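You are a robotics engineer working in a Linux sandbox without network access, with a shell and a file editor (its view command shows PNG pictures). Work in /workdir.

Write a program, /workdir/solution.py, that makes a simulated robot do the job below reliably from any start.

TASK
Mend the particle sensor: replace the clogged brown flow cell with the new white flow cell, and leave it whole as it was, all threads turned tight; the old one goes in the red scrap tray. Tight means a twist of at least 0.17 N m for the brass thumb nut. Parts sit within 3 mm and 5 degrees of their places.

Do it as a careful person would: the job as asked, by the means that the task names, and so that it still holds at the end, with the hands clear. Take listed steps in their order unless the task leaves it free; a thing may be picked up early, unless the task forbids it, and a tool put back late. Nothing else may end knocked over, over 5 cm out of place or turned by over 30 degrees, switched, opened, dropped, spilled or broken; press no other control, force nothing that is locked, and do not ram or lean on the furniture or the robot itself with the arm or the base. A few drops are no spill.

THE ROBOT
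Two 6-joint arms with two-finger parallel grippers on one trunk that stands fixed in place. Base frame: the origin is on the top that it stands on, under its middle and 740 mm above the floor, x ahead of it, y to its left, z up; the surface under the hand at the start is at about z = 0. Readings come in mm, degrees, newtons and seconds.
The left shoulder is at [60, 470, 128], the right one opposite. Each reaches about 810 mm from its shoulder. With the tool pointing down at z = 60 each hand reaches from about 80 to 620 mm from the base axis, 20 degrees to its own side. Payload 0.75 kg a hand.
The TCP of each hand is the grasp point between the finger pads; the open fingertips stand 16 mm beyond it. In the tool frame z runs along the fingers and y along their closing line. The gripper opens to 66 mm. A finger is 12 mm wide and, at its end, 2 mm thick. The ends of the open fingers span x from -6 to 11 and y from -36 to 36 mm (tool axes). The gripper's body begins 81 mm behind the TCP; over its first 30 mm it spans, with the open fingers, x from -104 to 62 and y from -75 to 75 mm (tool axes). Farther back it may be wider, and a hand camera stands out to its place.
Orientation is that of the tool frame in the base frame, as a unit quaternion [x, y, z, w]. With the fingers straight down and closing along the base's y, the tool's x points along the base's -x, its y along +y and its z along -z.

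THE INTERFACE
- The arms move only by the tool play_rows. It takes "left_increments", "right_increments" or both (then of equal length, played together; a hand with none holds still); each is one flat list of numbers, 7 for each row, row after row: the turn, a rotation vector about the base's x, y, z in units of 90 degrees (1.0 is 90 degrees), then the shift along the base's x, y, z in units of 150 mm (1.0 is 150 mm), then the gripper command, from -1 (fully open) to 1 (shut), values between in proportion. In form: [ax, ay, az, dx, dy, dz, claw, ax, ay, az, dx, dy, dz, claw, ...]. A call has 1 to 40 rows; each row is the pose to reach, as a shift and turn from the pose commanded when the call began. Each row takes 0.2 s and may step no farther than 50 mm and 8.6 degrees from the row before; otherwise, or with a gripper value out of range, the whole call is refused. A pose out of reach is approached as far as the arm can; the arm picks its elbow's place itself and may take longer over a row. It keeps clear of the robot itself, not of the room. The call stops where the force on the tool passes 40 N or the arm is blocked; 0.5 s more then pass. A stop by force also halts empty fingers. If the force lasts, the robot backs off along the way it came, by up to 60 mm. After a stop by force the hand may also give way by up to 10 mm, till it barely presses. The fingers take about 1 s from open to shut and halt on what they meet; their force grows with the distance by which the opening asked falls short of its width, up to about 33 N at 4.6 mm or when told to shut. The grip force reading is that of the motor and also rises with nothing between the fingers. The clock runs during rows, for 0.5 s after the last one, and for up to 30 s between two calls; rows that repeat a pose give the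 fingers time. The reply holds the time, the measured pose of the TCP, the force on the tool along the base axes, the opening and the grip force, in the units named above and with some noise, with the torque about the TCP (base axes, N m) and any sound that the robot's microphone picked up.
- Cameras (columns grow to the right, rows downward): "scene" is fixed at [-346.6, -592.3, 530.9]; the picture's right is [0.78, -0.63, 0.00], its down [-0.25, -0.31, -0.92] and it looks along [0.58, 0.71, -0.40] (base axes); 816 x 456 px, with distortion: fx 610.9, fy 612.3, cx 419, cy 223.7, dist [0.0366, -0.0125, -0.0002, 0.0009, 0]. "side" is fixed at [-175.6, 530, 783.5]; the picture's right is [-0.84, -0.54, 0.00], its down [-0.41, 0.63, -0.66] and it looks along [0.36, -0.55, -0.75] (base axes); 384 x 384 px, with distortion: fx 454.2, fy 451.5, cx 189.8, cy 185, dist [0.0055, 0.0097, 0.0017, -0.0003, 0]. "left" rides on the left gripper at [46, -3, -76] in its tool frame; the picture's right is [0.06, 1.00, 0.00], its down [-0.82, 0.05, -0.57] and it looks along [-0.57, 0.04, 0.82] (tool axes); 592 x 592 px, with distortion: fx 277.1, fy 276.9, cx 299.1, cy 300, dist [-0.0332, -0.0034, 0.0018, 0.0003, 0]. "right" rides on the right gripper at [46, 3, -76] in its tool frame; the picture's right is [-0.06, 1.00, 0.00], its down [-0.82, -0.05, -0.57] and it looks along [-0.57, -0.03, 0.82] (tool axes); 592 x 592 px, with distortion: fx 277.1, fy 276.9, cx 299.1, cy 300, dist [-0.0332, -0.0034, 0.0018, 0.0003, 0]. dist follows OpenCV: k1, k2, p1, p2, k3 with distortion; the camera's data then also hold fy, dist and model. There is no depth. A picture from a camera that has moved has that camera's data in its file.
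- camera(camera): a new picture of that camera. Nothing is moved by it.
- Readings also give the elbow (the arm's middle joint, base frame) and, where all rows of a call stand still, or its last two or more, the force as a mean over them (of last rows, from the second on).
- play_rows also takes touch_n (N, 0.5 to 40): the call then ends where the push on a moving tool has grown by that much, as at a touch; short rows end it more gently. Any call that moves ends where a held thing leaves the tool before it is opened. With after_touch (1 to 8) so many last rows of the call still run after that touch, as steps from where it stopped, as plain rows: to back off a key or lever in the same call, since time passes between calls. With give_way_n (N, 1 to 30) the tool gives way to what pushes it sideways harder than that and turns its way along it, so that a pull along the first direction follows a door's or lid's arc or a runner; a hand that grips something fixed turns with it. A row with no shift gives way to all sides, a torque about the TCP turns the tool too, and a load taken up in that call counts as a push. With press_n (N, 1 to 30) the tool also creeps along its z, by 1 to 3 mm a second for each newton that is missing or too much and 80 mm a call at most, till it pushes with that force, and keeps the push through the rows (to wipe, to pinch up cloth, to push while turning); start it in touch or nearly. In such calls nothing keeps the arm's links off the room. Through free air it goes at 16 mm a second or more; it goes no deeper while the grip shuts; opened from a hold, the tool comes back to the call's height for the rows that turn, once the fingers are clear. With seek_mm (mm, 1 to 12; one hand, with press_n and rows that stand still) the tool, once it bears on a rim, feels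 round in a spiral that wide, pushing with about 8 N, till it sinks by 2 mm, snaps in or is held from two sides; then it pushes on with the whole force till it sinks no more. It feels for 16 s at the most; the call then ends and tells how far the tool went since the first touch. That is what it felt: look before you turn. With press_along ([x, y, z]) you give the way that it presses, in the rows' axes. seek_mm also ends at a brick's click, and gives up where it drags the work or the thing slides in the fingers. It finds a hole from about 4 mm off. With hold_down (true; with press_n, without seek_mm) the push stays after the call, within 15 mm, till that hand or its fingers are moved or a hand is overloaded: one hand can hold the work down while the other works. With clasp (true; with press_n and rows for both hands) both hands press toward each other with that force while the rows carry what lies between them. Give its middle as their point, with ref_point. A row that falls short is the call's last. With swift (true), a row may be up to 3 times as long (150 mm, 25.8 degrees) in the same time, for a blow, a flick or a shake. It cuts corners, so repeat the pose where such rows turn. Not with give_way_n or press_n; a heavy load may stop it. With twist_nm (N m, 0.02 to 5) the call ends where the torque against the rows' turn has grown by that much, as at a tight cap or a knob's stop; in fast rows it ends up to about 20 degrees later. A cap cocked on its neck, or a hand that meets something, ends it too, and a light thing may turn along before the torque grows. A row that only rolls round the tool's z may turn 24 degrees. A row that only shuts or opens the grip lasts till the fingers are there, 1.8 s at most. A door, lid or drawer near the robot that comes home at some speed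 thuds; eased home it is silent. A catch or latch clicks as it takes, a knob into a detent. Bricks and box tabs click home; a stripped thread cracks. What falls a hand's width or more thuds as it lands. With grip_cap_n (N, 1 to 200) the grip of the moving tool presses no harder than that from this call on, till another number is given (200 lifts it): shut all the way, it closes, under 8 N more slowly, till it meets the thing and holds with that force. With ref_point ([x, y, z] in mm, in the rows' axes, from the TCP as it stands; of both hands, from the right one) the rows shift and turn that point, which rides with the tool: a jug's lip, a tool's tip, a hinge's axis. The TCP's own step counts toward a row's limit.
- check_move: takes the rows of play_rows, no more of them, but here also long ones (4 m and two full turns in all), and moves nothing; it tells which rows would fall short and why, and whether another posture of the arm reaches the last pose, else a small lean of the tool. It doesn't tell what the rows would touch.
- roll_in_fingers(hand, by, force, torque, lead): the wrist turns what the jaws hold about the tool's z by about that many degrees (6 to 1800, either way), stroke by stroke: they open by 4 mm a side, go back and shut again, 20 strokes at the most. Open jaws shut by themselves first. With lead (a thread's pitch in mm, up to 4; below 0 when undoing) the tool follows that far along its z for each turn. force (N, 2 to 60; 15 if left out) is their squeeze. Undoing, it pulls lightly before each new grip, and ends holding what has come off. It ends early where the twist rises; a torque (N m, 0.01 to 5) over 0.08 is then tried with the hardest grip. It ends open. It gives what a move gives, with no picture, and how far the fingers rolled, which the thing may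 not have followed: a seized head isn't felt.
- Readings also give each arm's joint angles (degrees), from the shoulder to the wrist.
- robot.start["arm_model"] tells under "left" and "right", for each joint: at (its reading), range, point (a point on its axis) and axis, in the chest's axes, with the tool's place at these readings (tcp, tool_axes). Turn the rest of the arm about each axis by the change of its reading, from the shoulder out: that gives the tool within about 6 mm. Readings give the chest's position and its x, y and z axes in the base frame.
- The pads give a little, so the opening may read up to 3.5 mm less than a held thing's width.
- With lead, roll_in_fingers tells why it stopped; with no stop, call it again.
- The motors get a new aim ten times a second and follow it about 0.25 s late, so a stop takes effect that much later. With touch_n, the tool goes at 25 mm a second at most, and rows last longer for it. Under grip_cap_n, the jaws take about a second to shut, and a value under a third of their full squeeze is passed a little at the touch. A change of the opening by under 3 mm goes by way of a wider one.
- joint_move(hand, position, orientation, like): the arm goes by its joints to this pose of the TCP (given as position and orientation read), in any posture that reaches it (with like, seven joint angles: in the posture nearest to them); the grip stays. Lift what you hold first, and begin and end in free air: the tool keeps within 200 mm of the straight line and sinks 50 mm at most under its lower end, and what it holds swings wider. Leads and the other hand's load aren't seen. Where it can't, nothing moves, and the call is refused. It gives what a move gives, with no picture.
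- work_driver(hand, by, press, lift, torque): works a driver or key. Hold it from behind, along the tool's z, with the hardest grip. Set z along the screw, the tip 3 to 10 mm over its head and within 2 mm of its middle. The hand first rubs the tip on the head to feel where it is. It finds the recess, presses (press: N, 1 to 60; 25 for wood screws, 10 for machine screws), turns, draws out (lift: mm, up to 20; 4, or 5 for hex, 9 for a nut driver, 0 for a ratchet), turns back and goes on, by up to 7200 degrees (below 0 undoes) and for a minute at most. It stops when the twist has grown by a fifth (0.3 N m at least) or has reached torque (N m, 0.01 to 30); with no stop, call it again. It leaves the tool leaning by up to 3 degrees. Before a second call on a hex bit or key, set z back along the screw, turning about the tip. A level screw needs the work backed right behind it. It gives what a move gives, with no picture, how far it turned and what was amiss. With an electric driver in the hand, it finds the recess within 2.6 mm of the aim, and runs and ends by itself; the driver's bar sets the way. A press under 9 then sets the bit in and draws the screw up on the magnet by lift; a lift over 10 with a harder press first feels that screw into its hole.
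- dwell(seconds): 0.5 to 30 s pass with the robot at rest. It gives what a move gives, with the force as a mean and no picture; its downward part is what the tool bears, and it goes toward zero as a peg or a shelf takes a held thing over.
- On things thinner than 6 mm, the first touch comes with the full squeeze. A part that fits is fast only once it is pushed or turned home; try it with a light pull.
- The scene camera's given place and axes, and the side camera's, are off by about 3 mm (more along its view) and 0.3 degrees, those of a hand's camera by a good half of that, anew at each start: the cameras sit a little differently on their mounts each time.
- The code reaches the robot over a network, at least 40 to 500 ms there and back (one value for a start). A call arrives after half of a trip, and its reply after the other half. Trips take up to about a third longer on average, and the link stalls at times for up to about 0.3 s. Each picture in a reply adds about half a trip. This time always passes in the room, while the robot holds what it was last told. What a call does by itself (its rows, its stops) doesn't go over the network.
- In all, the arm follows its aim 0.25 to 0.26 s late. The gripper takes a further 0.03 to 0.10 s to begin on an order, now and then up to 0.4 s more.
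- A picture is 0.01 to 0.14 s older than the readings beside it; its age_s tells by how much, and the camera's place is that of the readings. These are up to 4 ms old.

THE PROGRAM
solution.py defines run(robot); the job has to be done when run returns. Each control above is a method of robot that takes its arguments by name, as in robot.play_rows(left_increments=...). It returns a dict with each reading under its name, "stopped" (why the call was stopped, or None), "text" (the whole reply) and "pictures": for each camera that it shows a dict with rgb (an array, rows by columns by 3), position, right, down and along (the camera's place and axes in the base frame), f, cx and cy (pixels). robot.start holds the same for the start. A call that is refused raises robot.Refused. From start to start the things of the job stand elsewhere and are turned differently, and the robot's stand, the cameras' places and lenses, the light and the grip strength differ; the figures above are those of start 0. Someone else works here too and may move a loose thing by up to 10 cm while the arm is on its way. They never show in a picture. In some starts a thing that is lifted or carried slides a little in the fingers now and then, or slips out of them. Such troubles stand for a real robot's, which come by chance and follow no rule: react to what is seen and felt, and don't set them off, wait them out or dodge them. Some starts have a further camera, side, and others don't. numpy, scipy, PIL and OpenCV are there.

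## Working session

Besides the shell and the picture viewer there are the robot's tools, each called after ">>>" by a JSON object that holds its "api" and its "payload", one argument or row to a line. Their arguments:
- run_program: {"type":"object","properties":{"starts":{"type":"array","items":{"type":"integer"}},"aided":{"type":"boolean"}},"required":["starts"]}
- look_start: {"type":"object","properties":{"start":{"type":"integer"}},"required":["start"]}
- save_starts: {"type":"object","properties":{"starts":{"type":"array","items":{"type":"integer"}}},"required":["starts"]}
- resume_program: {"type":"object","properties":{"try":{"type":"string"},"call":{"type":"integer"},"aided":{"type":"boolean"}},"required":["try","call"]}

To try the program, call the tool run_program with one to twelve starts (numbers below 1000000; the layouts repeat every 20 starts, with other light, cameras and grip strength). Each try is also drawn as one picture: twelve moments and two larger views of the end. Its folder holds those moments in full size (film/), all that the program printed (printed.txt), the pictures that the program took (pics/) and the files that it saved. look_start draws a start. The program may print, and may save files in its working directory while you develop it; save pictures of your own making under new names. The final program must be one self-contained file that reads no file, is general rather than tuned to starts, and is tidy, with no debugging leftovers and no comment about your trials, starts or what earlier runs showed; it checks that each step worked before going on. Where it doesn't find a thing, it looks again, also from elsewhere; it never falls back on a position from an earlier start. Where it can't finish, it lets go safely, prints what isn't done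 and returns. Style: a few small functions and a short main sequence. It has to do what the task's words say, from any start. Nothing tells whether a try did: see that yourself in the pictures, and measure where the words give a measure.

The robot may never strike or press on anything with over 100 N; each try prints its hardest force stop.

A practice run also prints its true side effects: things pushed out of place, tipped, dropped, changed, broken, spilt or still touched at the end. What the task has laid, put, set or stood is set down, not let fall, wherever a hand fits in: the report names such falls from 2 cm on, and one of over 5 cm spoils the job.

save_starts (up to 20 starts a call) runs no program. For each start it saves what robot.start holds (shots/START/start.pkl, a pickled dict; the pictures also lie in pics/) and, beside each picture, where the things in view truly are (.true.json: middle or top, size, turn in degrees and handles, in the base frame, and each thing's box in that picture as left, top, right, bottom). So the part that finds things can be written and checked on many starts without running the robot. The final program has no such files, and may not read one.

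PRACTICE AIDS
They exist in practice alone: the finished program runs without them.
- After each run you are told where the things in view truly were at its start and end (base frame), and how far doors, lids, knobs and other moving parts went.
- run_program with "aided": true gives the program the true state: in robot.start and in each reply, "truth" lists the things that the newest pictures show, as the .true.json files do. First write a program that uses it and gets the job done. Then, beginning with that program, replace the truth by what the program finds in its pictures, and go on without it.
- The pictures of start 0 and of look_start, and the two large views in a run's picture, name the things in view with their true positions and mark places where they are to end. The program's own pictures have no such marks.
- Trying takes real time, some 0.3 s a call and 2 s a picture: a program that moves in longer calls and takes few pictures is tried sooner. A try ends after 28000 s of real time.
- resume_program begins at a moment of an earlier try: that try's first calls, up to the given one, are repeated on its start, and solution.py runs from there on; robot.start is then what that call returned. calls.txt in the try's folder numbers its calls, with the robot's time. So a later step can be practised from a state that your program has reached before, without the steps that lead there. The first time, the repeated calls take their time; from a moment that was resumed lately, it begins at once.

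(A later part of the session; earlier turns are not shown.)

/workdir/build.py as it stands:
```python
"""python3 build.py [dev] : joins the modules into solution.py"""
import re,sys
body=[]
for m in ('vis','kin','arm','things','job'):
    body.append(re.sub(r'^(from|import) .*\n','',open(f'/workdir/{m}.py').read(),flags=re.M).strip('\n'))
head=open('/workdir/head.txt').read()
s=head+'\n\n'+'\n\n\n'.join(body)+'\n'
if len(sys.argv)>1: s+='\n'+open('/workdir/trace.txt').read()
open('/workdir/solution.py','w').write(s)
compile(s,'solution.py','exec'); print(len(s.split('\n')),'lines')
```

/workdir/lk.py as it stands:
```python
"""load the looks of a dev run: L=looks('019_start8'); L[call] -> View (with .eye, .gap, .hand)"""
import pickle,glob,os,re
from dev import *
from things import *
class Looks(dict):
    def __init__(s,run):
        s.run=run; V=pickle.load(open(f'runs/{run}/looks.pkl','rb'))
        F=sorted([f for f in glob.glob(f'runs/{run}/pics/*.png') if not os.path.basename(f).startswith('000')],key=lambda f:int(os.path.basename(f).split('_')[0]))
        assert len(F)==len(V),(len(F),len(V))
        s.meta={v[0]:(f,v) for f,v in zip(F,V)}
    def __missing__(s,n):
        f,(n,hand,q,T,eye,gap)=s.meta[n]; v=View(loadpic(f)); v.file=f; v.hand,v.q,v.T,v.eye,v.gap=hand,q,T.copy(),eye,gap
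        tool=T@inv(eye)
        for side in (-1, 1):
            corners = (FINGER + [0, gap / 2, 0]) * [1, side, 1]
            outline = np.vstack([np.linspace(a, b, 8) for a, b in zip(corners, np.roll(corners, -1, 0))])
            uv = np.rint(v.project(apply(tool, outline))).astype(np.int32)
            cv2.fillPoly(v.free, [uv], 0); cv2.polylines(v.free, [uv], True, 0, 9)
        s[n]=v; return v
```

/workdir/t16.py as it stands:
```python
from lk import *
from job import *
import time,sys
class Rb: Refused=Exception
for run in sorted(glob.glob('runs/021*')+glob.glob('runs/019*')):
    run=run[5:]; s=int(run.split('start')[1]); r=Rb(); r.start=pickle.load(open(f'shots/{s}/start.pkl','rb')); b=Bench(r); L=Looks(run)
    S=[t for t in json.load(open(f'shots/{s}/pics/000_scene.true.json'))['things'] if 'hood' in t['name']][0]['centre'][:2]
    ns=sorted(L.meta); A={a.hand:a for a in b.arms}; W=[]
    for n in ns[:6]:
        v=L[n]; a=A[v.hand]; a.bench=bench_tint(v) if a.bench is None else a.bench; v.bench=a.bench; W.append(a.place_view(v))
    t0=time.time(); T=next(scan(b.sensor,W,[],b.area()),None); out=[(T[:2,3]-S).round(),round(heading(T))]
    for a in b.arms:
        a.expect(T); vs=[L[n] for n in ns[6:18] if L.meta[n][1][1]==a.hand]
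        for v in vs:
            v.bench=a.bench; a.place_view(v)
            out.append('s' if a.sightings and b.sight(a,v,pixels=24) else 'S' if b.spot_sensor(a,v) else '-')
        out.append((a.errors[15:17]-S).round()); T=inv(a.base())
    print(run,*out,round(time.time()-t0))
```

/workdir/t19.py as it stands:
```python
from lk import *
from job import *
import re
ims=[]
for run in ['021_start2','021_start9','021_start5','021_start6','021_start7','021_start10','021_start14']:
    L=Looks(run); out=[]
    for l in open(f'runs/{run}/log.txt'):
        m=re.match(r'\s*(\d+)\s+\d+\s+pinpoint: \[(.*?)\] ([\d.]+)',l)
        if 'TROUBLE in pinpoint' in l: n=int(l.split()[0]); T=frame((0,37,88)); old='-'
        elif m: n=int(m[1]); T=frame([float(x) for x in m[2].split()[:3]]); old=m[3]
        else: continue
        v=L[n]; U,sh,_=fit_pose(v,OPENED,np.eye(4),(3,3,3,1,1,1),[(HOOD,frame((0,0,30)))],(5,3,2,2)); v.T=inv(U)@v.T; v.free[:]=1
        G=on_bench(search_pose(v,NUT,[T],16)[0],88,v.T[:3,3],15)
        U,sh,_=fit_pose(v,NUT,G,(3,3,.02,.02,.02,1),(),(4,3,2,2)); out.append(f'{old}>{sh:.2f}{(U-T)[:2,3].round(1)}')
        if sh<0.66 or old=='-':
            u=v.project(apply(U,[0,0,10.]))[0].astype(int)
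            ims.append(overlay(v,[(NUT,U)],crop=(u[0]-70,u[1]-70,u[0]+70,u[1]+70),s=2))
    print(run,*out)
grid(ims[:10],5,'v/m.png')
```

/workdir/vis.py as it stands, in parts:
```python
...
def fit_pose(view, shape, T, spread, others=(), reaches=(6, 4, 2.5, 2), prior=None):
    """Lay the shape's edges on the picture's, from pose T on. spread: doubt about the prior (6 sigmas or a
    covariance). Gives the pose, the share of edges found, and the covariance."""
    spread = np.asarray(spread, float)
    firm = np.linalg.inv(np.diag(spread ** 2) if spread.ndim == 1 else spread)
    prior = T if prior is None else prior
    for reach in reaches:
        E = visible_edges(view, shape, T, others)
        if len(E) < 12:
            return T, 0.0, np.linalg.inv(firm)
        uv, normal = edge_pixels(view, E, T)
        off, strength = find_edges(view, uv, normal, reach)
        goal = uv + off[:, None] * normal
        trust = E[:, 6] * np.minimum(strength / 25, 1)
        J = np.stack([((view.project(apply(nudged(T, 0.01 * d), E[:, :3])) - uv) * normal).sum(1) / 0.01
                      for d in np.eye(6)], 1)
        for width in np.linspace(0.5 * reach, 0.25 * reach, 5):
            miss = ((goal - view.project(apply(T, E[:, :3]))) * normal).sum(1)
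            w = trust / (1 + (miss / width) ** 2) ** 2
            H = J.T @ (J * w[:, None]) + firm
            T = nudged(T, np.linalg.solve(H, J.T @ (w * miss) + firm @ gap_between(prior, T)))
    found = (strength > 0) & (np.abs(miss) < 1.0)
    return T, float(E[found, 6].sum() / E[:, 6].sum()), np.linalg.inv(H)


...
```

View /workdir/v/m.png

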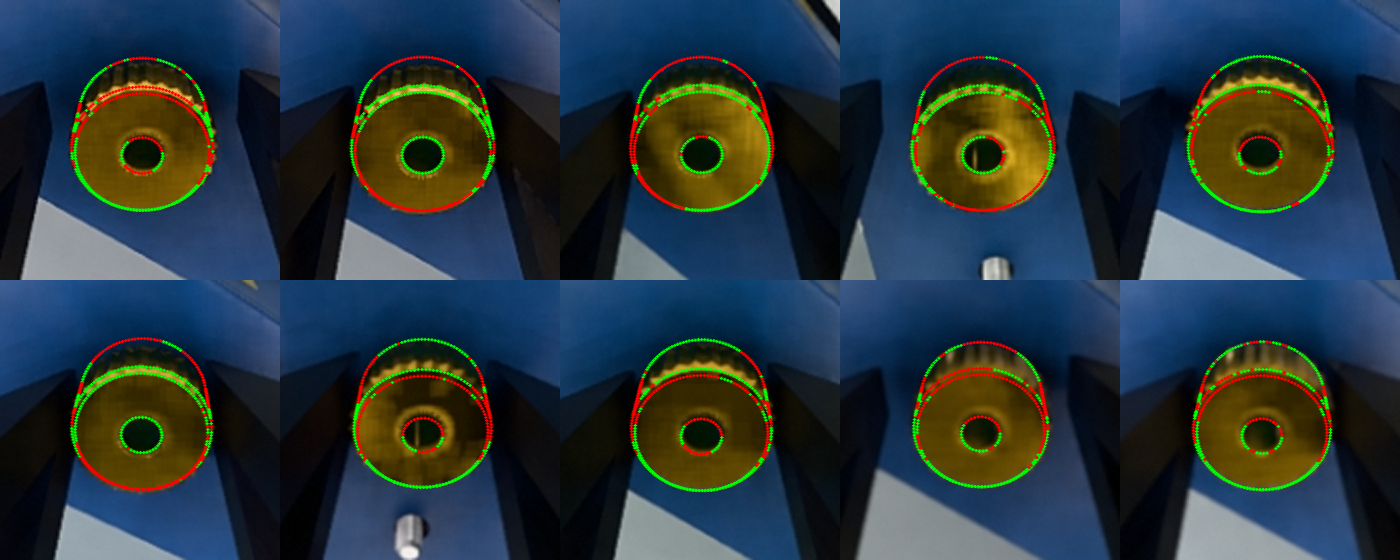

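```bash
cd /workdir; python3 - <<'E'
s=open('vis.py').read()
s=s.replace("""    found = (strength > 0) & (np.abs(miss) < 1.0)
""","""    found = (strength > 0) & (np.abs(miss) < max(1.0, 0.45 * view.f[0] / np.linalg.norm((T - view.T)[:3, 3])))
""")
open('vis.py','w').write(s)
E
python3 t19.py; python3 t16.py; python3 build.py dev
```

```text
021_start2 0.78>0.62[-1.1 -0.9] 0.72>0.64[-0.7 -0.2] 0.77>0.83[-0.1  0.6] 0.66>0.78[-0.   0.3]
021_start9 0.70>0.80[-0.6  0.3] 0.54>0.65[-0.5 -0.1] 0.68>0.68[-0.2  0.2] 0.63>0.77[-0.2  0.1]
021_start5 0.76>0.72[-1.3 -1.3] 0.65>0.59[-0.4 -0.2] 0.74>0.76[-0.1  0.3] ->0.61[-0.6  2.9] 0.71>0.82[-1.4 -0.2] 0.66>0.80[-1. -0.]
021_start6 0.74>0.83[-0.8 -0.5] 0.60>0.73[-0.5 -0.8] 0.74>0.86[0.1 1.1] 0.66>0.76[0.1 0.5]
021_start7 0.74>0.70[-2.1 -0.4] 0.59>0.67[-1.5 -0.8] 0.66>0.75[0.  0.2] 0.67>0.76[0.1 0.2]
021_start10 0.73>0.83[-0.3 -0.3] 0.72>0.82[-0.3 -0.5] 0.77>0.87[-0.2  0.4] 0.74>0.83[-0.   0.3]
021_start14 0.63>0.60[-1.3 -0.1] 0.61>0.68[-1.5 -0.4] 0.64>0.67[-0.6  0.5] 0.56>0.64[-0.2  0.3]
019_start0 [ -4. -50.] 2 S s s s s s [-8. -1.] - - S s s s [-12.   7.] 21
019_start3 [-18. -52.] 0 S s s s s s [-4. -4.] - - S s s s [0. 4.] 15
019_start4 [-74.  29.] 92 S s s s s s [4. 2.] S s s s s s [0. 0.] 15
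019_start8 [-0. 35.] 0 S s s s s s [-14.  -5.] S s s s s s [-9.  4.] 16
021_start1 [-20. -31.] 0 S s s s s s [10.  3.] [10.  3.] 11
021_start10 [-10. -40.] 0 S s s s s s [-10.  -2.] S s s s s s [10. -3.] 14
021_start11 [-21. -38.] 0 S s s s s s [10.  7.] [10.  7.] 8
021_start13 [-67. -24.] 90 - - S s s s [3. 0.] [3. 0.] 11
021_start14 [-9. 23.] 0 S s s s s s [-1. -0.] S s s s s s [ 3. -4.] 12
021_start16 [-23.  59.] 15 S s s s s s [-12.   1.] [-12.   1.] 10
021_start19 [-16. -24.] -2 S s s s s s [10.  3.] S s s s s s [ 1. -5.] 16
021_start2 [ -5. -33.] -10 S s s s s s [13.  7.] S s s s s s [ 6. -3.] 16
021_start5 [-17.  40.] 2 S s s s s s [-18.  -6.] S s s s s s [-3. -3.] 14
021_start6 [ -9. -55.] 0 S s s s s s [-2.  2.] S s s s s s [-3.  4.] 15
021_start7 [-31. -48.] 0 S s s s s s [-15.  -5.] - S s s s s [-2.  3.] 17
021_start9 [-76. -59.] 95 S s s s s s [2. 4.] S s s s s s [-10.   5.] 14
1398 lines
```

>>> {"api": "run_program", "payload": {
  "starts": [21,22,31,33,36,39,32,35,37,38,23,24],
  "aided": true
}}

```text
start 21: the program ran to its end; ended at 989 s after 494 calls; force stops 0; side effects: none; picture: runs/022_start21/film.png
truly, at the start (base frame, mm): white flow cell middle [152.0, -310.0, 31.0], turned -152.0 degrees; blue sensor hood middle [195.0, -100.0, 59.0], turned -90.0 degrees; brass thumb nut middle [195.0, -26.0, 95.0], turned -90.0 degrees; brass thumb nut middle [195.0, -174.0, 95.0], turned -90.0 degrees; scrap top [246.0, 187.0, 4.0], turned -86.0 degrees; sealed swab carton middle [555.0, 350.0, 28.0], turned -85.0 degrees; sensor leaflet middle [450.0, -147.0, 133.0], turned -83.0 degrees; red scrap tray middle [246.0, 187.0, 14.0], turned -86.0 degrees; sealed gasket carton middle [545.0, 790.0, 30.0], turned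 -96.0 degrees
truly, at the end (base frame, mm): white flow cell middle [195.0, -100.0, 49.0], turned -90.0 degrees; blue sensor hood middle [196.0, -99.0, 59.0], turned -90.0 degrees; brass thumb nut middle [195.0, -26.0, 95.0], turned 32.0 degrees; brass thumb nut middle [195.0, -174.0, 95.0], turned 30.0 degrees; clogged brown flow cell middle [243.0, 173.0, 35.0], turned -51.0 degrees; scrap top [246.0, 187.0, 4.0], turned -86.0 degrees; red scrap tray middle [246.0, 187.0, 14.0], turned -86.0 degrees; sensor leaflet middle [450.0, -147.0, 133.0], turned -83.0 degrees; sealed swab carton middle [555.0, 350.0, 28.0], turned -85.0 degrees
The sensor is mended.

start 22: the program ran to its end; ended at 950 s after 488 calls; force stops 0; side effects: none; picture: runs/022_start22/film.png
truly, at the start (base frame, mm): white flow cell middle [237.0, -207.0, 31.0], turned 85.0 degrees; blue sensor hood middle [245.0, -50.0, 59.0], turned -90.0 degrees; brass thumb nut middle [245.0, 24.0, 95.0], turned -90.0 degrees; brass thumb nut middle [245.0, -124.0, 95.0], turned -90.0 degrees; scrap top [126.0, 197.0, 4.0], turned -64.0 degrees; sensor leaflet middle [490.0, -4.0, 133.0], turned -92.0 degrees; red scrap tray middle [126.0, 197.0, 14.0], turned -64.0 degrees
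truly, at the end (base frame, mm): white flow cell middle [245.0, -50.0, 49.0], turned 90.0 degrees; blue sensor hood middle [246.0, -49.0, 59.0], turned -90.0 degrees; brass thumb nut middle [245.0, 24.0, 95.0], turned 18.0 degrees; brass thumb nut middle [245.0, -124.0, 95.0], turned 13.0 degrees; clogged brown flow cell middle [117.0, 195.0, 35.0], turned -65.0 degrees; scrap top [126.0, 197.0, 4.0], turned -64.0 degrees; red scrap tray middle [126.0, 197.0, 14.0], turned -64.0 degrees
The sensor is mended.

start 31: the program ran to its end; ended at 969 s after 492 calls; force stops 0; side effects: none; picture: runs/022_start31/film.png
truly, at the start (base frame, mm): white flow cell middle [150.0, -211.0, 31.0], turned -123.0 degrees; blue sensor hood middle [145.0, -50.0, 59.0], turned -90.0 degrees; brass thumb nut middle [145.0, 24.0, 95.0], turned -90.0 degrees; brass thumb nut middle [145.0, -124.0, 95.0], turned -90.0 degrees; scrap top [139.0, 170.0, 4.0], turned -98.0 degrees; sensor leaflet middle [389.0, -147.0, 133.0], turned -98.0 degrees; red scrap tray middle [139.0, 170.0, 14.0], turned -98.0 degrees; sealed swab carton middle [505.0, 400.0, 28.0], turned -85.0 degrees
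truly, at the end (base frame, mm): white flow cell middle [145.0, -50.0, 49.0], turned -90.0 degrees; blue sensor hood middle [146.0, -50.0, 59.0], turned -90.0 degrees; brass thumb nut middle [145.0, 24.0, 95.0], turned 27.0 degrees; brass thumb nut middle [145.0, -124.0, 95.0], turned 19.0 degrees; clogged brown flow cell middle [130.0, 167.0, 35.0], turned -70.0 degrees; scrap top [139.0, 170.0, 4.0], turned -98.0 degrees; red scrap tray middle [139.0, 170.0, 14.0], turned -98.0 degrees; sensor leaflet middle [389.0, -147.0, 133.0], turned -98.0 degrees; sealed swab carton middle [505.0, 400.0, 28.0], turned -85.0 degrees
The sensor is mended.

start 33: the program ran to its end; ended at 953 s after 421 calls; force stops 0; side effects: none; picture: runs/022_start33/film.png
truly, at the start (base frame, mm): white flow cell middle [101.0, -162.0, 31.0], turned 120.0 degrees; blue sensor hood middle [145.0, 50.0, 59.0], turned -90.0 degrees; brass thumb nut middle [145.0, 124.0, 95.0], turned -90.0 degrees; brass thumb nut middle [145.0, -24.0, 95.0], turned -90.0 degrees; scrap top [281.0, 371.0, 4.0], turned -115.0 degrees; sensor leaflet middle [429.0, 35.0, 133.0], turned -87.0 degrees; red scrap tray middle [281.0, 371.0, 14.0], turned -115.0 degrees; sealed swab carton middle [505.0, 500.0, 28.0], turned -85.0 degrees
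truly, at the end (base frame, mm): white flow cell middle [145.0, 50.0, 49.0], turned -90.0 degrees; blue sensor hood middle [145.0, 51.0, 59.0], turned -90.0 degrees; brass thumb nut middle [146.0, 238.0, 8.0], turned -39.0 degrees; brass thumb nut middle [147.0, -9.0, 96.0], turned 42.0 degrees; clogged brown flow cell middle [275.0, 365.0, 35.0], turned -30.0 degrees; scrap top [281.0, 371.0, 4.0], turned -115.0 degrees; red scrap tray middle [281.0, 371.0, 14.0], turned -115.0 degrees; sealed swab carton middle [505.0, 500.0, 28.0], turned -85.0 degrees; sensor leaflet middle [429.0, 35.0, 133.0], turned -87.0 degrees
the thumb nut slipped from the fingers; trying again
Stopped: the thumb nut isn't to be seen. Not done: tighten the thumb nut, tighten the thumb nut

start 36: the program ran to its end; ended at 1138 s after 517 calls; force stops 0; side effects: none; picture: runs/022_start36/film.png
truly, at the start (base frame, mm): white flow cell middle [101.0, -244.0, 31.0], turned 147.0 degrees; blue sensor hood middle [145.0, -50.0, 59.0], turned -90.0 degrees; brass thumb nut middle [145.0, 24.0, 95.0], turned -90.0 degrees; brass thumb nut middle [145.0, -124.0, 95.0], turned -90.0 degrees; scrap top [135.0, 277.0, 4.0], turned -125.0 degrees; sensor leaflet middle [427.0, -113.0, 133.0], turned -75.0 degrees; red scrap tray middle [135.0, 277.0, 14.0], turned -125.0 degrees; sealed swab carton middle [505.0, 400.0, 28.0], turned -85.0 degrees
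truly, at the end (base frame, mm): white flow cell middle [145.0, -50.0, 49.0], turned 90.0 degrees; blue sensor hood middle [145.0, -49.0, 59.0], turned -90.0 degrees; brass thumb nut middle [145.0, 24.0, 95.0], turned 10.0 degrees; brass thumb nut middle [145.0, -124.0, 95.0], turned 18.0 degrees; clogged brown flow cell middle [132.0, 278.0, 35.0], turned -55.0 degrees; scrap top [135.0, 277.0, 4.0], turned -125.0 degrees; red scrap tray middle [135.0, 277.0, 14.0], turned -125.0 degrees; sensor leaflet middle [427.0, -113.0, 133.0], turned -75.0 degrees; sealed swab carton middle [505.0, 400.0, 28.0], turned -85.0 degrees
the keeper bar slipped from the fingers; trying again
The sensor is mended.

start 39: the program ran to its end; ended at 953 s after 498 calls; force stops 0; side effects: none; picture: runs/022_start39/film.png
truly, at the start (base frame, mm): white flow cell middle [297.0, -97.0, 31.0], turned -100.0 degrees; blue sensor hood middle [195.0, -100.0, 59.0], turned -90.0 degrees; brass thumb nut middle [195.0, -26.0, 95.0], turned -90.0 degrees; brass thumb nut middle [195.0, -174.0, 95.0], turned -90.0 degrees; scrap top [252.0, 243.0, 4.0], turned -55.0 degrees; sensor leaflet middle [522.0, -175.0, 133.0], turned -93.0 degrees; red scrap tray middle [252.0, 243.0, 14.0], turned -55.0 degrees; sealed swab carton middle [555.0, 350.0, 28.0], turned -85.0 degrees
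truly, at the end (base frame, mm): white flow cell middle [195.0, -100.0, 49.0], turned -90.0 degrees; blue sensor hood middle [195.0, -99.0, 59.0], turned -90.0 degrees; brass thumb nut middle [195.0, -26.0, 95.0], turned -2.0 degrees; brass thumb nut middle [195.0, -174.0, 95.0], turned 33.0 degrees; clogged brown flow cell middle [258.0, 245.0, 35.0], turned -36.0 degrees; scrap top [252.0, 243.0, 4.0], turned -55.0 degrees; red scrap tray middle [252.0, 243.0, 14.0], turned -55.0 degrees; sensor leaflet middle [522.0, -175.0, 133.0], turned -93.0 degrees; sealed swab carton middle [555.0, 350.0, 28.0], turned -85.0 degrees
The sensor is mended.

start 32: the program ran to its end; ended at 973 s after 509 calls; force stops 0; side effects: none; picture: runs/022_start32/film.png
truly, at the start (base frame, mm): white flow cell middle [114.0, -281.0, 31.0], turned -123.0 degrees; blue sensor hood middle [245.0, -50.0, 59.0], turned -90.0 degrees; brass thumb nut middle [245.0, 24.0, 95.0], turned -90.0 degrees; brass thumb nut middle [245.0, -124.0, 95.0], turned -90.0 degrees; scrap top [258.0, 274.0, 4.0], turned -78.0 degrees; sensor leaflet middle [470.0, 14.0, 133.0], turned -94.0 degrees; red scrap tray middle [258.0, 274.0, 14.0], turned -78.0 degrees
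truly, at the end (base frame, mm): white flow cell middle [245.0, -50.0, 49.0], turned -90.0 degrees; blue sensor hood middle [245.0, -51.0, 59.0], turned -90.0 degrees; brass thumb nut middle [245.0, 24.0, 95.0], turned 2.0 degrees; brass thumb nut middle [245.0, -124.0, 95.0], turned 29.0 degrees; clogged brown flow cell middle [253.0, 280.0, 35.0], turned -50.0 degrees; scrap top [258.0, 274.0, 4.0], turned -78.0 degrees; red scrap tray middle [258.0, 274.0, 14.0], turned -78.0 degrees
The sensor is mended.

start 35: the program ran to its end; ended at 1021 s after 486 calls; force stops 0; side effects: none; picture: runs/022_start35/film.png
truly, at the start (base frame, mm): white flow cell middle [99.0, -113.0, 31.0], turned -23.0 degrees; blue sensor hood middle [195.0, 50.0, 59.0], turned -90.0 degrees; brass thumb nut middle [195.0, 124.0, 95.0], turned -90.0 degrees; brass thumb nut middle [195.0, -24.0, 95.0], turned -90.0 degrees; scrap top [182.0, 279.0, 4.0], turned -56.0 degrees; sensor leaflet middle [466.0, 49.0, 133.0], turned -90.0 degrees; red scrap tray middle [182.0, 279.0, 14.0], turned -56.0 degrees; sealed swab carton middle [555.0, 500.0, 28.0], turned -85.0 degrees
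truly, at the end (base frame, mm): white flow cell middle [195.0, 50.0, 49.0], turned -90.0 degrees; blue sensor hood middle [195.0, 51.0, 59.0], turned -90.0 degrees; brass thumb nut middle [195.0, 124.0, 95.0], turned 14.0 degrees; brass thumb nut middle [195.0, -24.0, 95.0], turned 102.0 degrees; clogged brown flow cell middle [178.0, 283.0, 35.0], turned -55.0 degrees; scrap top [183.0, 279.0, 4.0], turned -56.0 degrees; red scrap tray middle [183.0, 279.0, 14.0], turned -56.0 degrees; sensor leaflet middle [466.0, 49.0, 133.0], turned -90.0 degrees
The sensor is mended.

start 37: the program ran to its end; ended at 954 s after 492 calls; force stops 0; side effects: none; picture: runs/022_start37/film.png
truly, at the start (base frame, mm): white flow cell middle [145.0, -165.0, 31.0], turned -134.0 degrees; blue sensor hood middle [195.0, 0.0, 59.0], turned -90.0 degrees; brass thumb nut middle [195.0, 74.0, 95.0], turned -90.0 degrees; brass thumb nut middle [195.0, -74.0, 95.0], turned -90.0 degrees; scrap top [132.0, 202.0, 4.0], turned -74.0 degrees; sensor leaflet middle [425.0, -59.0, 133.0], turned -83.0 degrees; red scrap tray middle [132.0, 202.0, 14.0], turned -74.0 degrees; sealed swab carton middle [555.0, 450.0, 28.0], turned -85.0 degrees
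truly, at the end (base frame, mm): white flow cell middle [195.0, 0.0, 49.0], turned -90.0 degrees; blue sensor hood middle [195.0, -1.0, 59.0], turned -90.0 degrees; brass thumb nut middle [195.0, 74.0, 95.0], turned -117.0 degrees; brass thumb nut middle [195.0, -74.0, 95.0], turned 17.0 degrees; clogged brown flow cell middle [125.0, 206.0, 35.0], turned -70.0 degrees; scrap top [132.0, 202.0, 4.0], turned -74.0 degrees; red scrap tray middle [132.0, 202.0, 14.0], turned -74.0 degrees; sensor leaflet middle [425.0, -59.0, 133.0], turned -83.0 degrees
The sensor is mended.

start 38: the program ran to its end; ended at 1058 s after 493 calls; force stops 0; side effects: none; picture: runs/022_start38/film.png
truly, at the start (base frame, mm): white flow cell middle [171.0, -116.0, 31.0], turned -87.0 degrees; blue sensor hood middle [295.0, -100.0, 59.0], turned -90.0 degrees; brass thumb nut middle [295.0, -26.0, 95.0], turned -90.0 degrees; brass thumb nut middle [295.0, -174.0, 95.0], turned -90.0 degrees; scrap top [285.0, 224.0, 4.0], turned -70.0 degrees; sensor leaflet middle [540.0, 19.0, 133.0], turned -99.0 degrees; red scrap tray middle [285.0, 224.0, 14.0], turned -70.0 degrees
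truly, at the end (base frame, mm): white flow cell middle [295.0, -100.0, 49.0], turned -90.0 degrees; blue sensor hood middle [295.0, -100.0, 59.0], turned -90.0 degrees; brass thumb nut middle [295.0, -26.0, 95.0], turned 26.0 degrees; brass thumb nut middle [295.0, -174.0, 95.0], turned 17.0 degrees; clogged brown flow cell middle [289.0, 215.0, 35.0], turned -40.0 degrees; scrap top [285.0, 224.0, 4.0], turned -70.0 degrees; red scrap tray middle [285.0, 224.0, 14.0], turned -70.0 degrees
The sensor is mended.

start 23: the program ran to its end; ended at 1210 s after 586 calls; force stops 0; side effects: none; picture: runs/022_start23/film.png
truly, at the start (base frame, mm): white flow cell middle [99.0, -118.0, 31.0], turned 162.0 degrees; blue sensor hood middle [295.0, -100.0, 59.0], turned -90.0 degrees; brass thumb nut middle [295.0, -26.0, 95.0], turned -90.0 degrees; brass thumb nut middle [295.0, -174.0, 95.0], turned -90.0 degrees; scrap top [312.0, 148.0, 4.0], turned -78.0 degrees; red scrap tray middle [312.0, 148.0, 14.0], turned -78.0 degrees; sensor leaflet middle [528.0, -118.0, 133.0], turned -94.0 degrees
truly, at the end (base frame, mm): white flow cell middle [295.0, -100.0, 49.0], turned -90.0 degrees; blue sensor hood middle [296.0, -99.0, 59.0], turned -90.0 degrees; brass thumb nut middle [199.0, 77.0, 8.0], turned -88.0 degrees; brass thumb nut middle [295.0, -174.0, 95.0], turned -82.0 degrees; clogged brown flow cell middle [315.0, 141.0, 35.0], turned -50.0 degrees; scrap top [312.0, 148.0, 4.0], turned -78.0 degrees; red scrap tray middle [312.0, 148.0, 14.0], turned -78.0 degrees
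the left arm can't reach [  0.  36. 134.]; trying again
the left arm can't reach [  0.  37. 134.]; trying again
the left arm can't reach [ -0.  37. 134.]; trying again
the left arm can't reach [  0.  37. 134.]; trying again
the left arm can't reach [ -0.  38. 134.]; trying again
the left arm can't reach [ -0.  37. 134.]; trying again
Stopped: the thumb nut couldn't be moved. Not done: tighten the thumb nut

start 24: the program ran to its end; ended at 1026 s after 533 calls; force stops 1, the hardest at 45 N; side effects: none; picture: runs/022_start24/film.png
truly, at the start (base frame, mm): white flow cell middle [38.0, -251.0, 31.0], turned 166.0 degrees; blue sensor hood middle [145.0, -50.0, 59.0], turned -90.0 degrees; brass thumb nut middle [145.0, 24.0, 95.0], turned -90.0 degrees; brass thumb nut middle [145.0, -124.0, 95.0], turned -90.0 degrees; scrap top [112.0, 286.0, 4.0], turned -70.0 degrees; sensor leaflet middle [394.0, -177.0, 133.0], turned -80.0 degrees; red scrap tray middle [112.0, 286.0, 14.0], turned -70.0 degrees; sealed swab carton middle [505.0, 400.0, 28.0], turned -85.0 degrees
truly, at the end (base frame, mm): white flow cell middle [145.0, -50.0, 49.0], turned 90.0 degrees; blue sensor hood middle [146.0, -51.0, 59.0], turned -90.0 degrees; brass thumb nut middle [145.0, 24.0, 95.0], turned 31.0 degrees; brass thumb nut middle [145.0, -124.0, 95.0], turned 20.0 degrees; clogged brown flow cell middle [105.0, 285.0, 35.0], turned -75.0 degrees; scrap top [112.0, 286.0, 4.0], turned -70.0 degrees; red scrap tray middle [112.0, 286.0, 14.0], turned -70.0 degrees; sensor leaflet middle [394.0, -177.0, 133.0], turned -80.0 degrees; sealed swab carton middle [505.0, 400.0, 28.0], turned -85.0 degrees
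the right arm didn't get to [  18. -192.   16.]: stopped in row 3 (right hand): the force on the tool passed its limit at 45 N (the readings are from after the stop); the commanded pose is now the measured one; trying again
The sensor is mended.
```

```bash
cd /workdir; python3 summ.py 022 330; for s in 33 36; do grep -B8 -A10 "left the tool" runs/022_start$s/log.txt | cut -c1-200; echo; done; grep -B12 -A12 "passed its limit" runs/022_start24/log.txt | cut -c1-190 | head -50
```

```text
21 |th95 R |th225 L |ho359 R |ke413 R |br462 L~20 slid(-0,3,6) L~20 |wh520 R~20 |ke576 R |ho627 R |th679 R ok t.32 |th828 L ok t.34
22 |th92 R |th211 L |ho337 R |ke388 R |br434 L |wh489 R |ke545 R |ho596 R |th651 R ok t.30 |th795 L ok t.26
23 |th103 R |th253 R |ho383 R |ke436 R |br493 L~20 |wh560 R~20 |ke628 R |ho687 R |th750 R ok t.31 |th916 R L [447 the left arm can't reach [ 0. 36. 134.]] L [473 the left arm can't reach [ 0. 37. 134.]] L [498 the left arm can't reach [ -0. 37. 134.]] L [523 the left arm can't reach [ 0. 37. 134.]] L [547 the left arm can't reach [
24 |th91 R |th215 L |ho336 L |ke386 R |br433 L |wh490 R |ke552 R |ho607 L |th670 R FORCE367 [368 the right arm didn't get to [ 18. -192. 16.]: stopped in row 3 (right hand): the force on the tool passed its limit at 45 N (the readings are from after the stop); the commanded pose is now the measured one] R ok t.34 |th865 L ok t.33
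31 |th100 R |th217 L |ho351 L |ke398 R |br447 L slid(1,0,5) L |wh505 R |ke558 R |ho609 L |th666 R ok t.31 |th810 L ok t.38
32 |th93 R |th216 L |ho335 R |ke386 R |br437 L |wh493 R |ke544 R seek |ho604 R |th664 R ok t.32 |th810 L slid(4,-2,3) ok t.36
33 |th104 R |th243 L |ho380 L |ke438 L |br493 L |wh556 R slid(-0,-0,5) slid(-0,3,8) seek |ke639 L |ho709 L |th771 R [376 the thumb nut slipped from the fingers] find [419 the thumb nut isn't to be seen]
35 |th95 R |th229 L |ho361 L |ke408 L |br454 L |wh505 R~20 |ke566 L |ho626 L |th680 R ok t.27 |th849 L ok t.33
36 |th99 R |th235 L |ho374 R |ke435 R [199 the keeper bar slipped from the fingers] find R |br526 L |wh585 R slid(-2,5,-5) seek |ke664 R |ho724 R |th788 R ok t.32 |th959 L ok t.37
37 |th88 R |th212 L |ho329 R |ke381 L |br428 L |wh475 R |ke532 L |ho585 R |th640 R ok t.34 |th792 L ok t.29
38 |th100 R |th238 R |ho368 R |ke419 R |br472 L~20 |wh532 R slid(-2,1,5) seek |ke601 R |ho662 R |th721 R ok t.31 |th884 R ok t.31
39 |th91 R |th217 L |ho339 R |ke389 R |br432 L~20 |wh499 R |ke554 R |ho602 R |th651 R ok t.31 |th800 L ok t.36
 362   816    go: R tool[1. -35.4 118.8]y-125 off [0.3 0.2 -2.9 -0.3 0.2 0.2] 
 367   825    lower: True [0. -36.5 86.5 0.2 0.5 -169.6] [-0.3 2.8 11.1] T[1, 188]z0y51t0 T[0, -36]z88y131t0
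 370   828    sighted: R [-0.1 -0. -1.6 -0. 0.7 -0. ] 0.99
 370   828    pinpoint: [-0.1 -36.6 88. -0. -0. -169.8] 0.80 34.50 T[1, 188]z0y51t0 T[0, -36]z88y131t0
 371   831    go: R tool[-0.1 -36.6 107.5]y-125 off [-1. 0.9 2. 0.4 -0.1 0.4] 1
 373   833    sighted: R [-0.8 -0.4 -1.1 -0.1 0.6 -0. ] 1.00
 373   833    pinpoint: [-1.8 -36.5 88. -0. -0. -170.2] 0.76 23.20 T[1, 188]z0y51t0 T[-1, -36]z88y131t0
 374   837    go: R tool[-1.3 -36.3 124.6]y-124 off [-0.2 0.6 0.9 0.2 0.1 -0.1] 
 375   839   !!  stopped in row 9 (right hand): the held thing left the tool; the commanded pose is now the measured one
 376   840   TROUBLE in go the thumb nut slipped from the fingers
 376   840  free_hands 
 379   845   go: R tool[1.5 -74.1 140. ]y-124 off [0.6 0.6 0. 0.1 -0. 0.3] 
 381   855   go: R tool[21.1 -401.9 250. ]y60 off [-0.2 -0.8 -0.6 -0. 0.1 -0.1] 
 381   855   find  thumb
 382   859    go: R tool[-17.3 -221.6 249.9]y90 off [0.2 0. -0.1 0.1 -0. -0. ] 
 383   859    detect: False thumb [0.8 -74.1 0. -0. -0. -169.7] T[1, 188]z0y51t0 T[2, -59]z88y132t0
 384   862    go: R tool[-17.1 -221.6 249.8]y89 off [-0.1 -0.2 0.1 0.1 -0. 0. ] 
 385   865    go: R tool[21.1 -401.9 250. ]y60 off [0.2 0.2 -0.2 0.2 -0. 0.1] 
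 386   868    go: L tool[-17.9 119.4 249.9]y-90 off [-0.5 0.3 2.5 0.2 0.1 -0.2] 

 189   451  sighted: R [-0.1 -0. -0.3 -0.1 0. 0. ] 0.98
 189   451  check: True keeper [-0. -0. 67.5 0.3 0. 0.1] 0.99 T[0, 0]z68y0t0
 190   454  go: R tool[-0. -0. 87.]y90 off [-0.5 -0.7 -0.3 -0.2 0.2 0.1] 1
 194   461  draw: tool[0.9 -0.9 107.7]y90 [-1.5 -5.8 -2. ]
 195   461  regard: [-0.6 0.2 -0.4 0.1 -0.6 0.3] [0.7 -0.1 88.6 0.4 0.1 -0.3] [97.3 97.3 97.5 97.1] 27.20 T[1, 0]z89y0t0
 195   461  set_down  R keeper [-133.4 -143.  0.  0.  0. -0.1]
 196   464   go: R tool[0.9 -0.9 133.5]y90 off [-0.6 0.6 2. 0.4 0.1 -0.2] 
 197   468   go: R tool[-133.3 -143.6 133.5]y90 off [-0.4 -0.8 -0.3 -0. -0. -0. ] 
 198   470   !!  stopped in row 8 (right hand): the held thing left the tool; the commanded pose is now the measured one
 199   471   TROUBLE in go the keeper bar slipped from the fingers
 199   471  free_hands 
 202   476   go: R tool[-132.4 -143.6 140. ]y90 off [-0.5 0.9 0.7 0. 0. 0.2] 
 203   479   go: R tool[30.2 -297.3 250.1]y61 off [-0.6 1.1 -0.4 -0. 0. 0. ] 
 203   479   find  keeper
 204   484    go: R tool[-72.5 -179.5 250.1]y121 off [0.5 0.8 0.1 0.1 0. 0. ] 
 205   484    recognise: keeper [-133.1 -144.8 0.4 0.  0. -0.1] 0.96
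 205   484    detect: True keeper [-133.1 -144.8 0.4 0.  0. -0.1] T[-133, -144]z0y0t0
 205   484  plan: (R tool[0. 0. 19.5]y90 lean0 [-133.4 -143.  0.  0.  0. -0.1])
 208   492  go: R tool[-133.1 -144.8 140. ]y90 off [0.7 0.8 2. 0.3 -0. -0.1] 

 352   670    check: True hood [0.8 -1.2 29.9 -0.1 0.1 -0. ] 0.99 T[1, -1]z30y0t0
 352   670 move thumb at_seat fasten cpu 59.95
 352   670  plan: (R tool[0. 0. 19.5]y90 lean0 [0. -74. 88. 0. 0. 0.])
 355   675  go: L tool[1.1 -3.2 140. ]y-90 off [0.9 -0.9 1.5 -0.3 -0. 0. ] 
 356   680  go: L tool[21.1 396.9 250. ]y-60 off [-1.2 -1.1 0.5 -0. -0. -0.1] 
 357   684  go: R tool[17.3 -192.4 140. ]y0 off [0.4 1.6 1.4 0.2 -0. -0.1] 
 358   686  go: R tool[17.3 -192.4 65.7]y0 off [0. -1.1 1. 0.1 -0.1 0.2] 
 359   686  recognise: thumb [17.6 -192.5 -5.  0.  0. -90. ] 0.70
 359   686  check: True thumb [17.6 -192.5 -5.  0.  0. -90. ] 0.70 T[1, 184]z0y60t0 T[14, -193]z0y261t0
 360   688  go: R tool[17.6 -192.5 38.5]y0 off [1.5 -0.2 0.3 -0.2 0. -0.1] 1.50
 361   688  recognise: thumb [17.6 -192.3 -3.8 0.  0. -90. ] 0.72
 361   688  check: True thumb [17.6 -192.3 -3.8 0.  0. -90. ] 0.72 T[1, 184]z0y60t0 T[14, -193]z0y261t0
 367   698  !!  stopped in row 3 (right hand): the force on the tool passed its limit at 45 N (the readings are from after the
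 368   699  TROUBLE in go the right arm didn't get to [  18. -192.   16.]: stopped in row 3 (right hand): the force on the tool passed its limit at 45 N (the readings are from after the stop
 368   699  free_hands 
 371   704   go: R tool[17.6 -189.2 140. ]y-0 off [1.9 0.1 -5.1 0.1 -0. 0. ] 
 372   709   go: R tool[26.6 -300.3 250. ]y60 off [2.7 2.6 -1.3 -0. -0.1 -0.3] 
 372   709  plan: (R tool[0. 0. 19.5]y90 lean0 [0. -74. 88. 0. 0. 0.])
 375   715  go: R tool[17.6 -192.3 140. ]y0 off [-0.1 -0.2 -5.6 -0.6 0.4 -0.1] 
 376   718  go: R tool[17.6 -192.3 65.7]y0 off [-0.2 0.5 -1.4 -0. -0. 0.1] 
 377   718  recognise: thumb [17.6 -192.5 -4.9 0.  0. -90. ] 0.74
 377   718  check: True thumb [17.6 -192.5 -4.9 0.  0. -90. ] 0.74 T[1, 184]z0y60t0 T[14, -193]z0y261t0
 379   722  go: R tool[17.6 -192.5 38.6]y0 off [-0.2 -0.3 -1.1 -0.3 0.3 0.2] 1.50
 380   722  recognise: thumb [17.6 -192.2 -3.5 0.  0. -90. ] 0.73
 380   722  check: True thumb [17.6 -192.2 -3.5 0.  0. -90. ] 0.73 T[1, 184]z0y60t0 T[14, -193]z0y261t0
 381   724  go: R tool[17.6 -192.2 16. ]y0 off [0.3 0.5 2.1 0.1 0.1 0.1] 1
```

```bash
cd /workdir; grep -n -B14 -A3 "can't reach" runs/022_start23/log.txt | head -30 | cut -c1-200; grep -A40 "TROUBLE in" runs/022_start33/log.txt | grep "recognise\|detect" | head -8 | cut -c1-200; grep "slid\|regard" runs/022_start3[36]/log.txt | cut -d: -f2- | cut -c1-120 | head -50
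```

```text
331- 436   944  go: R tool[-126.2 -251.7 249.9]y60 off [1.1 0.7 0.1 -0.3 0.3 -0.1] 
332- 437   950  go: L tool[-144.6 177. 140. ]y44 off [0.2 -0.3 0.5 -0.2 -0.1 -0.3] 
333- 438   953  go: L tool[-144.6 177. 71.4]y44 off [0.2 -0.1 -0.8 0.2 0.1 0.1] 
334- 439   953  recognise: thumb [-145.4 176.7 0.3 0.  0. -1.3] 0.75
335- 439   953  check: True thumb [-145.4 176.7 0.3 0.  0. -1.3] 0.75 T[-145, 179]z0y5t0 T[0, -74]z88y8t0
336- 440   956  go: L tool[-145.4 176.7 43.8]y44 off [-0.2 1. -0.2 0.2 -0.1 0.3] 1.50
337- 441   956  recognise: thumb [-145.7 177.1 0.5 0.  0. -1.1] 0.75
338- 441   956  check: True thumb [-145.7 177.1 0.5 0.  0. -1.1] 0.75 T[-145, 179]z0y5t0 T[0, -74]z88y8t0
339- 442   959  go: L tool[-145.7 177.1 20. ]y44 off [-0.7 -0.2 0.4 -0.2 -0.2 0.3] 1
340- 445   964  draw: tool[-147.5 176.4 34.2]y44 [0.8 -0.8 -2.5]
341- 446   964  regard: [-0.8 0. 0.4 0. -0. -0. ] [-146.9 177. 14.2 -0.1 -0.2 -1. ] [71.9 74.5 62. 71.5] 23.60 T[-147, 179]z14y4t0 T[0, -74]z88y8t0
342- 446   964  fasten  L thumb [0. 74. 88. -0. -0. -90.]
343- 446   964   square_up  L thumb [0. 74. 88. -0. -0. 49.1]
344- 447   968    go: L tool[-147.5 176.4 133.5]y44 off [0. -0.3 1.6 -0.2 -0.1 -0. ] 
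345: 447   968    TROUBLE in go the left arm can't reach [  0.  36. 134.]
346- 447   968  free_hands 
347- 448   970   draw: tool[-147.6 176.8 135.5]y44 [-0.9 1.7 -1.7]
348- 448   970   plan: (L tool[0. 0. 19.5]y45 lean0 [-96.7 175.6 0. 0. 0. 0.7])
--
358- 461   992     check: True thumb [-97. 174.4 0.2 0. 0. 0.8] 0.72 T[-97, 176]z0y6t0 T[0, -74]z88y8t0
359- 461   992  plan: (L tool[0. 0. 19.5]y45 lean0 [0. 74. 88. -0. -0. -90.])
360- 464   998  go: L tool[-97. 174.4 69.7]y46 off [-1.1 -2.1 1.1 -0.2 -0.1 -0.1] 
361- 465   998  recognise: thumb [-97.1 174.5 -0. 0. 0. 0.8] 0.73
362- 465   998  check: True thumb [-97.1 174.5 -0. 0. 0. 0.8] 0.73 T[-97, 176]z0y6t0 T[0, -74]z88y8t0
363- 466  1000  go: L tool[-97.1 174.5 43.5]y46 off [0.5 -1. -0.6 0. 0.1 0. ] 1.50
364- 467  1000  recognise: thumb [-97.2 174.2 0.5 0. 0. 0.8] 0.78
365- 467  1000  check: True thumb [-97.2 174.2 0.5 0. 0. 0.8] 0.78 T[-97, 176]z0y6t0 T[0, -74]z88y8t0
366- 468  1004  go: L tool[-97.2 174.2 20. ]y46 off [-0.7 -0.1 -0.4 -0. 0. 0. ] 1
367- 471  1009  draw: tool[-98.6 174.3 31.2]y46 [0.2 -1.3 -3.8]
368- 472  1009  regard: [-0.5 0.1 -0.3 0. 0. 0. ] [-98.3 174.8 12.1 0.2 0. 0.8] [75.1 76.7 75.8 63.1] 23.40 T[-98, 177]z11y5t0 T[0, -74]z88y8t0
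 383   859    detect: False thumb [0.8 -74.1 0. -0. -0. -169.7] T[1, 188]z0y51t0 T[2, -59]z88y132t0
 387   868    detect: False thumb [0.8 -74.1 0. -0. -0. -169.7] T[1, 188]z0y51t0 T[2, -59]z88y132t0
 391   878    detect: False thumb [0.8 -74.1 0. -0. -0. -169.7] T[1, 188]z0y51t0 T[2, -59]z88y132t0
 393   882    detect: False thumb [0.8 -74.1 0. -0. -0. -169.7] T[1, 188]z0y51t0 T[2, -59]z88y132t0
 395   887    detect: False thumb [0.8 -74.1 0. -0. -0. -169.7] T[1, 188]z0y51t0 T[2, -59]z88y132t0
 397   892    detect: False thumb [0.8 -74.1 0. -0. -0. -169.7] T[1, 188]z0y51t0 T[2, -59]z88y132t0
 401   902    detect: False thumb [0.8 -74.1 0. -0. -0. -169.7] T[1, 188]z0y51t0 T[2, -59]z88y132t0
 403   906    detect: False thumb [0.8 -74.1 0. -0. -0. -169.7] T[1, 188]z0y51t0 T[2, -59]z88y132t0
  81   210  regard: [-0.5 0.3 -0.8 0. -0. -0. ] [0.1 -74.5 118.7 0.4 1.2 -161.2] [76. 77.8 77.4 76.4] 23.30 T[0, 74]z88y
  85   225   regard: [-0.5 0.3 -0.7 0. 0. 0. ] [74.4 -186. 39.8 -0.1 0.2 0. ] [75.2 75.7 75.2 77.3] 23.30 T[0, 74]z88y0t
 140   355  regard: [-0.2 -0.1 -2. -0.1 -0. 0. ] [0.1 75.8 117.1 -0.1 -0.2 177.7] [73.5 64.9 73.1 74. ] 23.70 T[0, 76]z1
 143   364   regard: [-0.4 0. -1.5 0. -0. -0. ] [2.7 188.4 39.7 -0.2 0. 89.7] [80. 79.6 80. 77.1] 23.60 T[3, 189]z38y51t
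 167   410  regard: [0.3 -0.2 -0.4 -0.1 -0.1 -0.1] [0.4 0.8 50.5 -0.2 -0.1 -0. ] [100. 100. 100. 100.] 55.40 T[0, 1]z50y
 171   420   regard: [0.1 -0.2 -0.3 -0.1 -0.1 -0.1] [-132.4 144.7 39.1 0.2 -0.1 -0.3] [99.9 99.9 72.1 99.9] 55.40 T[-133
 197   468  regard: [-0.5 -0.2 0.1 0. -0.6 -0.1] [-0.1 -0.3 85.1 -0.4 0.1 0. ] [97.4 97.3 97.3 97.2] 26.90 T[0, 0]z85y0t
 201   477   regard: [-0.2 -0.3 -0.9 -0. 0.2 -0.1] [122.6 -6.7 42.4 0.4 -0.4 -0.2] [96.5 96.5 94.6 95.2] 26.90 T[123, -7
 228   526  regard: [-1. -0.3 1. -0.1 0.7 0.1] [-0.2 -0.1 41.2 0.6 -0.2 0.1] [68.9 52.8 53.3 45.6] 18.90 T[0, -1]z42y0t0
 233   538    regard: [-0.6 -0.2 0.5 -0.1 -0.4 0. ] [128.7 314.8 43.8 -0.9 -0.4 59.9] [77.8 77.8 69.3 78. ] 18.90 T[128,
 258   588  regard: [-0.4 0.1 0.7 0. 0.5 0.1] [-45.3 -212.4 11.5 0.2 0.2 30. ] [79.4 79.4 81.7 73.2] 18.80 T[-46, -213]z
 262   603   regard: [-0.4 0.5 -0.3 0.1 5.1 -0. ] [-0.2 -7. 45.2 0.1 -8. -179.6] [64.7 68.8 64.3 64.7] 18.80 T[0, -3]z45
 264   606   regard: [-0.4 -0.1 3.3 -0. 8.2 -0. ] [-0.1 -2.6 38.5 -0.2 -4.4 -179.8] [53.8 52.5 54.7 63.4] 18.80 T[0, 0]z
 292   673  regard: [1.3 -0.1 1.5 0. -0.8 0.1] [120. -6.6 11.5 -0.8 0. -0.5] [98. 98.2 98.2 98. ] 27.20 T[120, -6]z12y-1
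 296   682   regard: [1.2 -0.1 1.3 0. -0.3 0.1] [-0.1 2.6 94.6 0.7 -0. -0. ] [99.3 99.3 99.1 99.4] 27.20 T[0, 3]z94y0t1
 298   686   regard: [1.3 -0.1 1.3 0. -0.4 0.1] [0.2 -1. 86.9 -0.2 0.1 -0.1] [97.8 97.8 97.8 97.6] 27.20 T[0, -1]z87y0t0
 324   734  regard: [-0.7 -0.2 -1.2 -0. 0. 0. ] [-134.4 142.6 11.1 0.3 -0. -0.3] [96.5 96.5 79.1 96.5] 55.40 T[-135, 142
 328   744   regard: [-0.7 -0.2 -1.2 -0.1 0. -0. ] [0.5 1.4 55.4 -0. -0.1 0. ] [99.8 99.8 99.8 99.8] 55.40 T[0, 2]z55y0t
 330   747   regard: [-0.7 -0.2 -1.2 -0.1 0. -0. ] [0.6 0.5 49.6 0. -0.1 0. ] [99.8 99.8 99.8 99.8] 55.40 T[1, 1]z50y0t0
 358   800  regard: [-2. 0.1 2.2 0. -3.3 0. ] [77.4 -186.1 12.3 2.4 -2.5 -0.3] [50.3 76.8 76.2 78.3] 23.10 T[1, 188]z0y5
  82   204  regard: [0.8 0.1 -1.2 0. 0. 0. ] [0.4 -74.8 115.6 -0.2 -0.4 -160.6] [74.7 74.7 77.3 75. ] 22.90 T[0, 74]z88y
  86   218   regard: [0.8 0.2 -1.2 -0. 0. 0. ] [93.1 -173.1 40.3 -0.2 0.  0. ] [72.1 67.2 72.1 75.5] 22.90 T[0, 74]z88y0
 140   342  regard: [-0.5 -0.3 -1. -0. -0. 0. ] [1.1 73.2 119.8 -0.6 0.7 176.3] [74.4 69.5 65.4 76.3] 23.60 T[0, 73]z119
 144   359   regard: [-0.3 -0.3 -1.4 0. -0. -0. ] [47. 187.8 39.8 0.4 0.1 -90.1] [79.6 80.6 79.6 59.2] 23.60 T[44, 188]z
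 168   407  regard: [0.2 0.2 0.8 -0.1 0.2 0.2] [1.3 -1.8 48.2 -0.7 0.2 -0.1] [97.6 97.6 97.9 97.6] 55.20 T[1, -2]z47y0t1
 172   418   regard: [0.2 0.2 0.8 -0.1 0.3 0.2] [121. -323.8 40.2 -0.2 0. -0.3] [98.6 98.6 98.6 98.6] 55.20 T[119, -324]
 195   461  regard: [-0.6 0.2 -0.4 0.1 -0.6 0.3] [0.7 -0.1 88.6 0.4 0.1 -0.3] [97.3 97.3 97.5 97.1] 27.20 T[1, 0]z89y0t0
 217   506  regard: [-0.3 0.2 -0.1 -0. -0.6 0.1] [-132.5 -144.6 9.8 0.4 -0.1 -0.1] [94.7 94.4 94.8 94.1] 27.50 T[-133, -
 219   509   regard: [-0. 0.2 -1.1 0. 0.3 0. ] [-133.9 -146.1 41.5 -1.2 -0.2 -0.1] [98.2 98.2 97.3 97.9] 27.50 T[-134, -
 245   557  regard: [0.4 -0.3 -1.1 -0.1 -1.4 0. ] [-0.4 -1.2 42.9 -1.7 -0.1 0.1] [51.4 26.2 54. 50.5] 19.00 T[0, 0]z42y0
 250   569    regard: [0.3 -0.3 -1.4 -0.5 -0.4 0.1] [-9.3 331.9 44.8 0.7 -0.1 34.9] [79.7 79. 79.7 80.6] 19.00 T[-12, 33
 274   612  regard: [0.3 0.2 1.8 -0.2 -0.2 0.2] [-43.9 -193.5 12.7 0.  0.4 58.1] [72.3 73.9 76.2 72.6] 19.00 T[-44, -193
 278   622   regard: [0.1 0.3 2.2 -0.1 0.8 0.1] [0.2 -0.3 47. -1.1 -0.2 -0. ] [60.1 60.1 51.5 62.6] 19.00 T[0, 0]z47y179
 281   628   regard: [-1.7 0.1 5.1 0. -4.6 0. ] [0.2 6.8 39.4 5.5 0. -0. ] [60.8 69.3 57.4 60.8] 19.00 T[0, 0]z42y179t1
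 306   687  regard: [0.3 0.2 -0.1 0. -0.8 -0.2] [-132.8 -140.1 10.2 0.3 -0.5 -0.2] [99.3 99.3 99.3 99.5] 27.20 T[-133, -
 310   696   regard: [0.4 0.2 -0.5 0.1 -0.4 -0.2] [0.1 0.2 95.4 -0.3 -0.1 -0.1] [97.3 97.3 97.5 96.9] 27.20 T[0, 0]z96y0
 312   700   regard: [0.5 0.2 -0.6 0.1 -0.4 -0.2] [-0.7 0.2 86.4 -0.1 0.1 0.3] [98.2 98.2 98.2 98.3] 27.20 T[0, 0]z86y0t
 339   748  regard: [0. 0.2 -0. -0.1 -0. 0.2] [119.3 -324.8 9.1 0.  0.2 0.3] [99.5 99.5 99.5 99.5] 55.50 T[118, -325]z9y
 343   758   regard: [-0. 0.2 0. -0.1 -0. 0.2] [0.3 0.7 55.2 -0.1 -0.1 -0.1] [99.8 99.8 99.5 99.5] 55.50 T[0, 0]z55y0t0
 345   761   regard: [-0. 0.2 0. -0.1 -0. 0.2] [0.2 1.4 48.6 0.2 -0. 0.1] [99.8 99.8 99.8 99.5] 55.50 T[0, 1]z48y0t0
 374   811  regard: [-0.2 0.2 1.2 0. 0. 0. ] [90.9 -173.1 12.7 -0.2 0.1 0. ] [70.3 69.9 70.1 71.2] 23.20 T[44, 186]z0y23
 454   989  regard: [-0.5 -0.3 -0.9 -0. -0. 0. ] [46.8 184.5 14.7 -0. -0.3 -90.7] [80.4 80.8 66.3 78.2] 23.80 T[44, 185]
```

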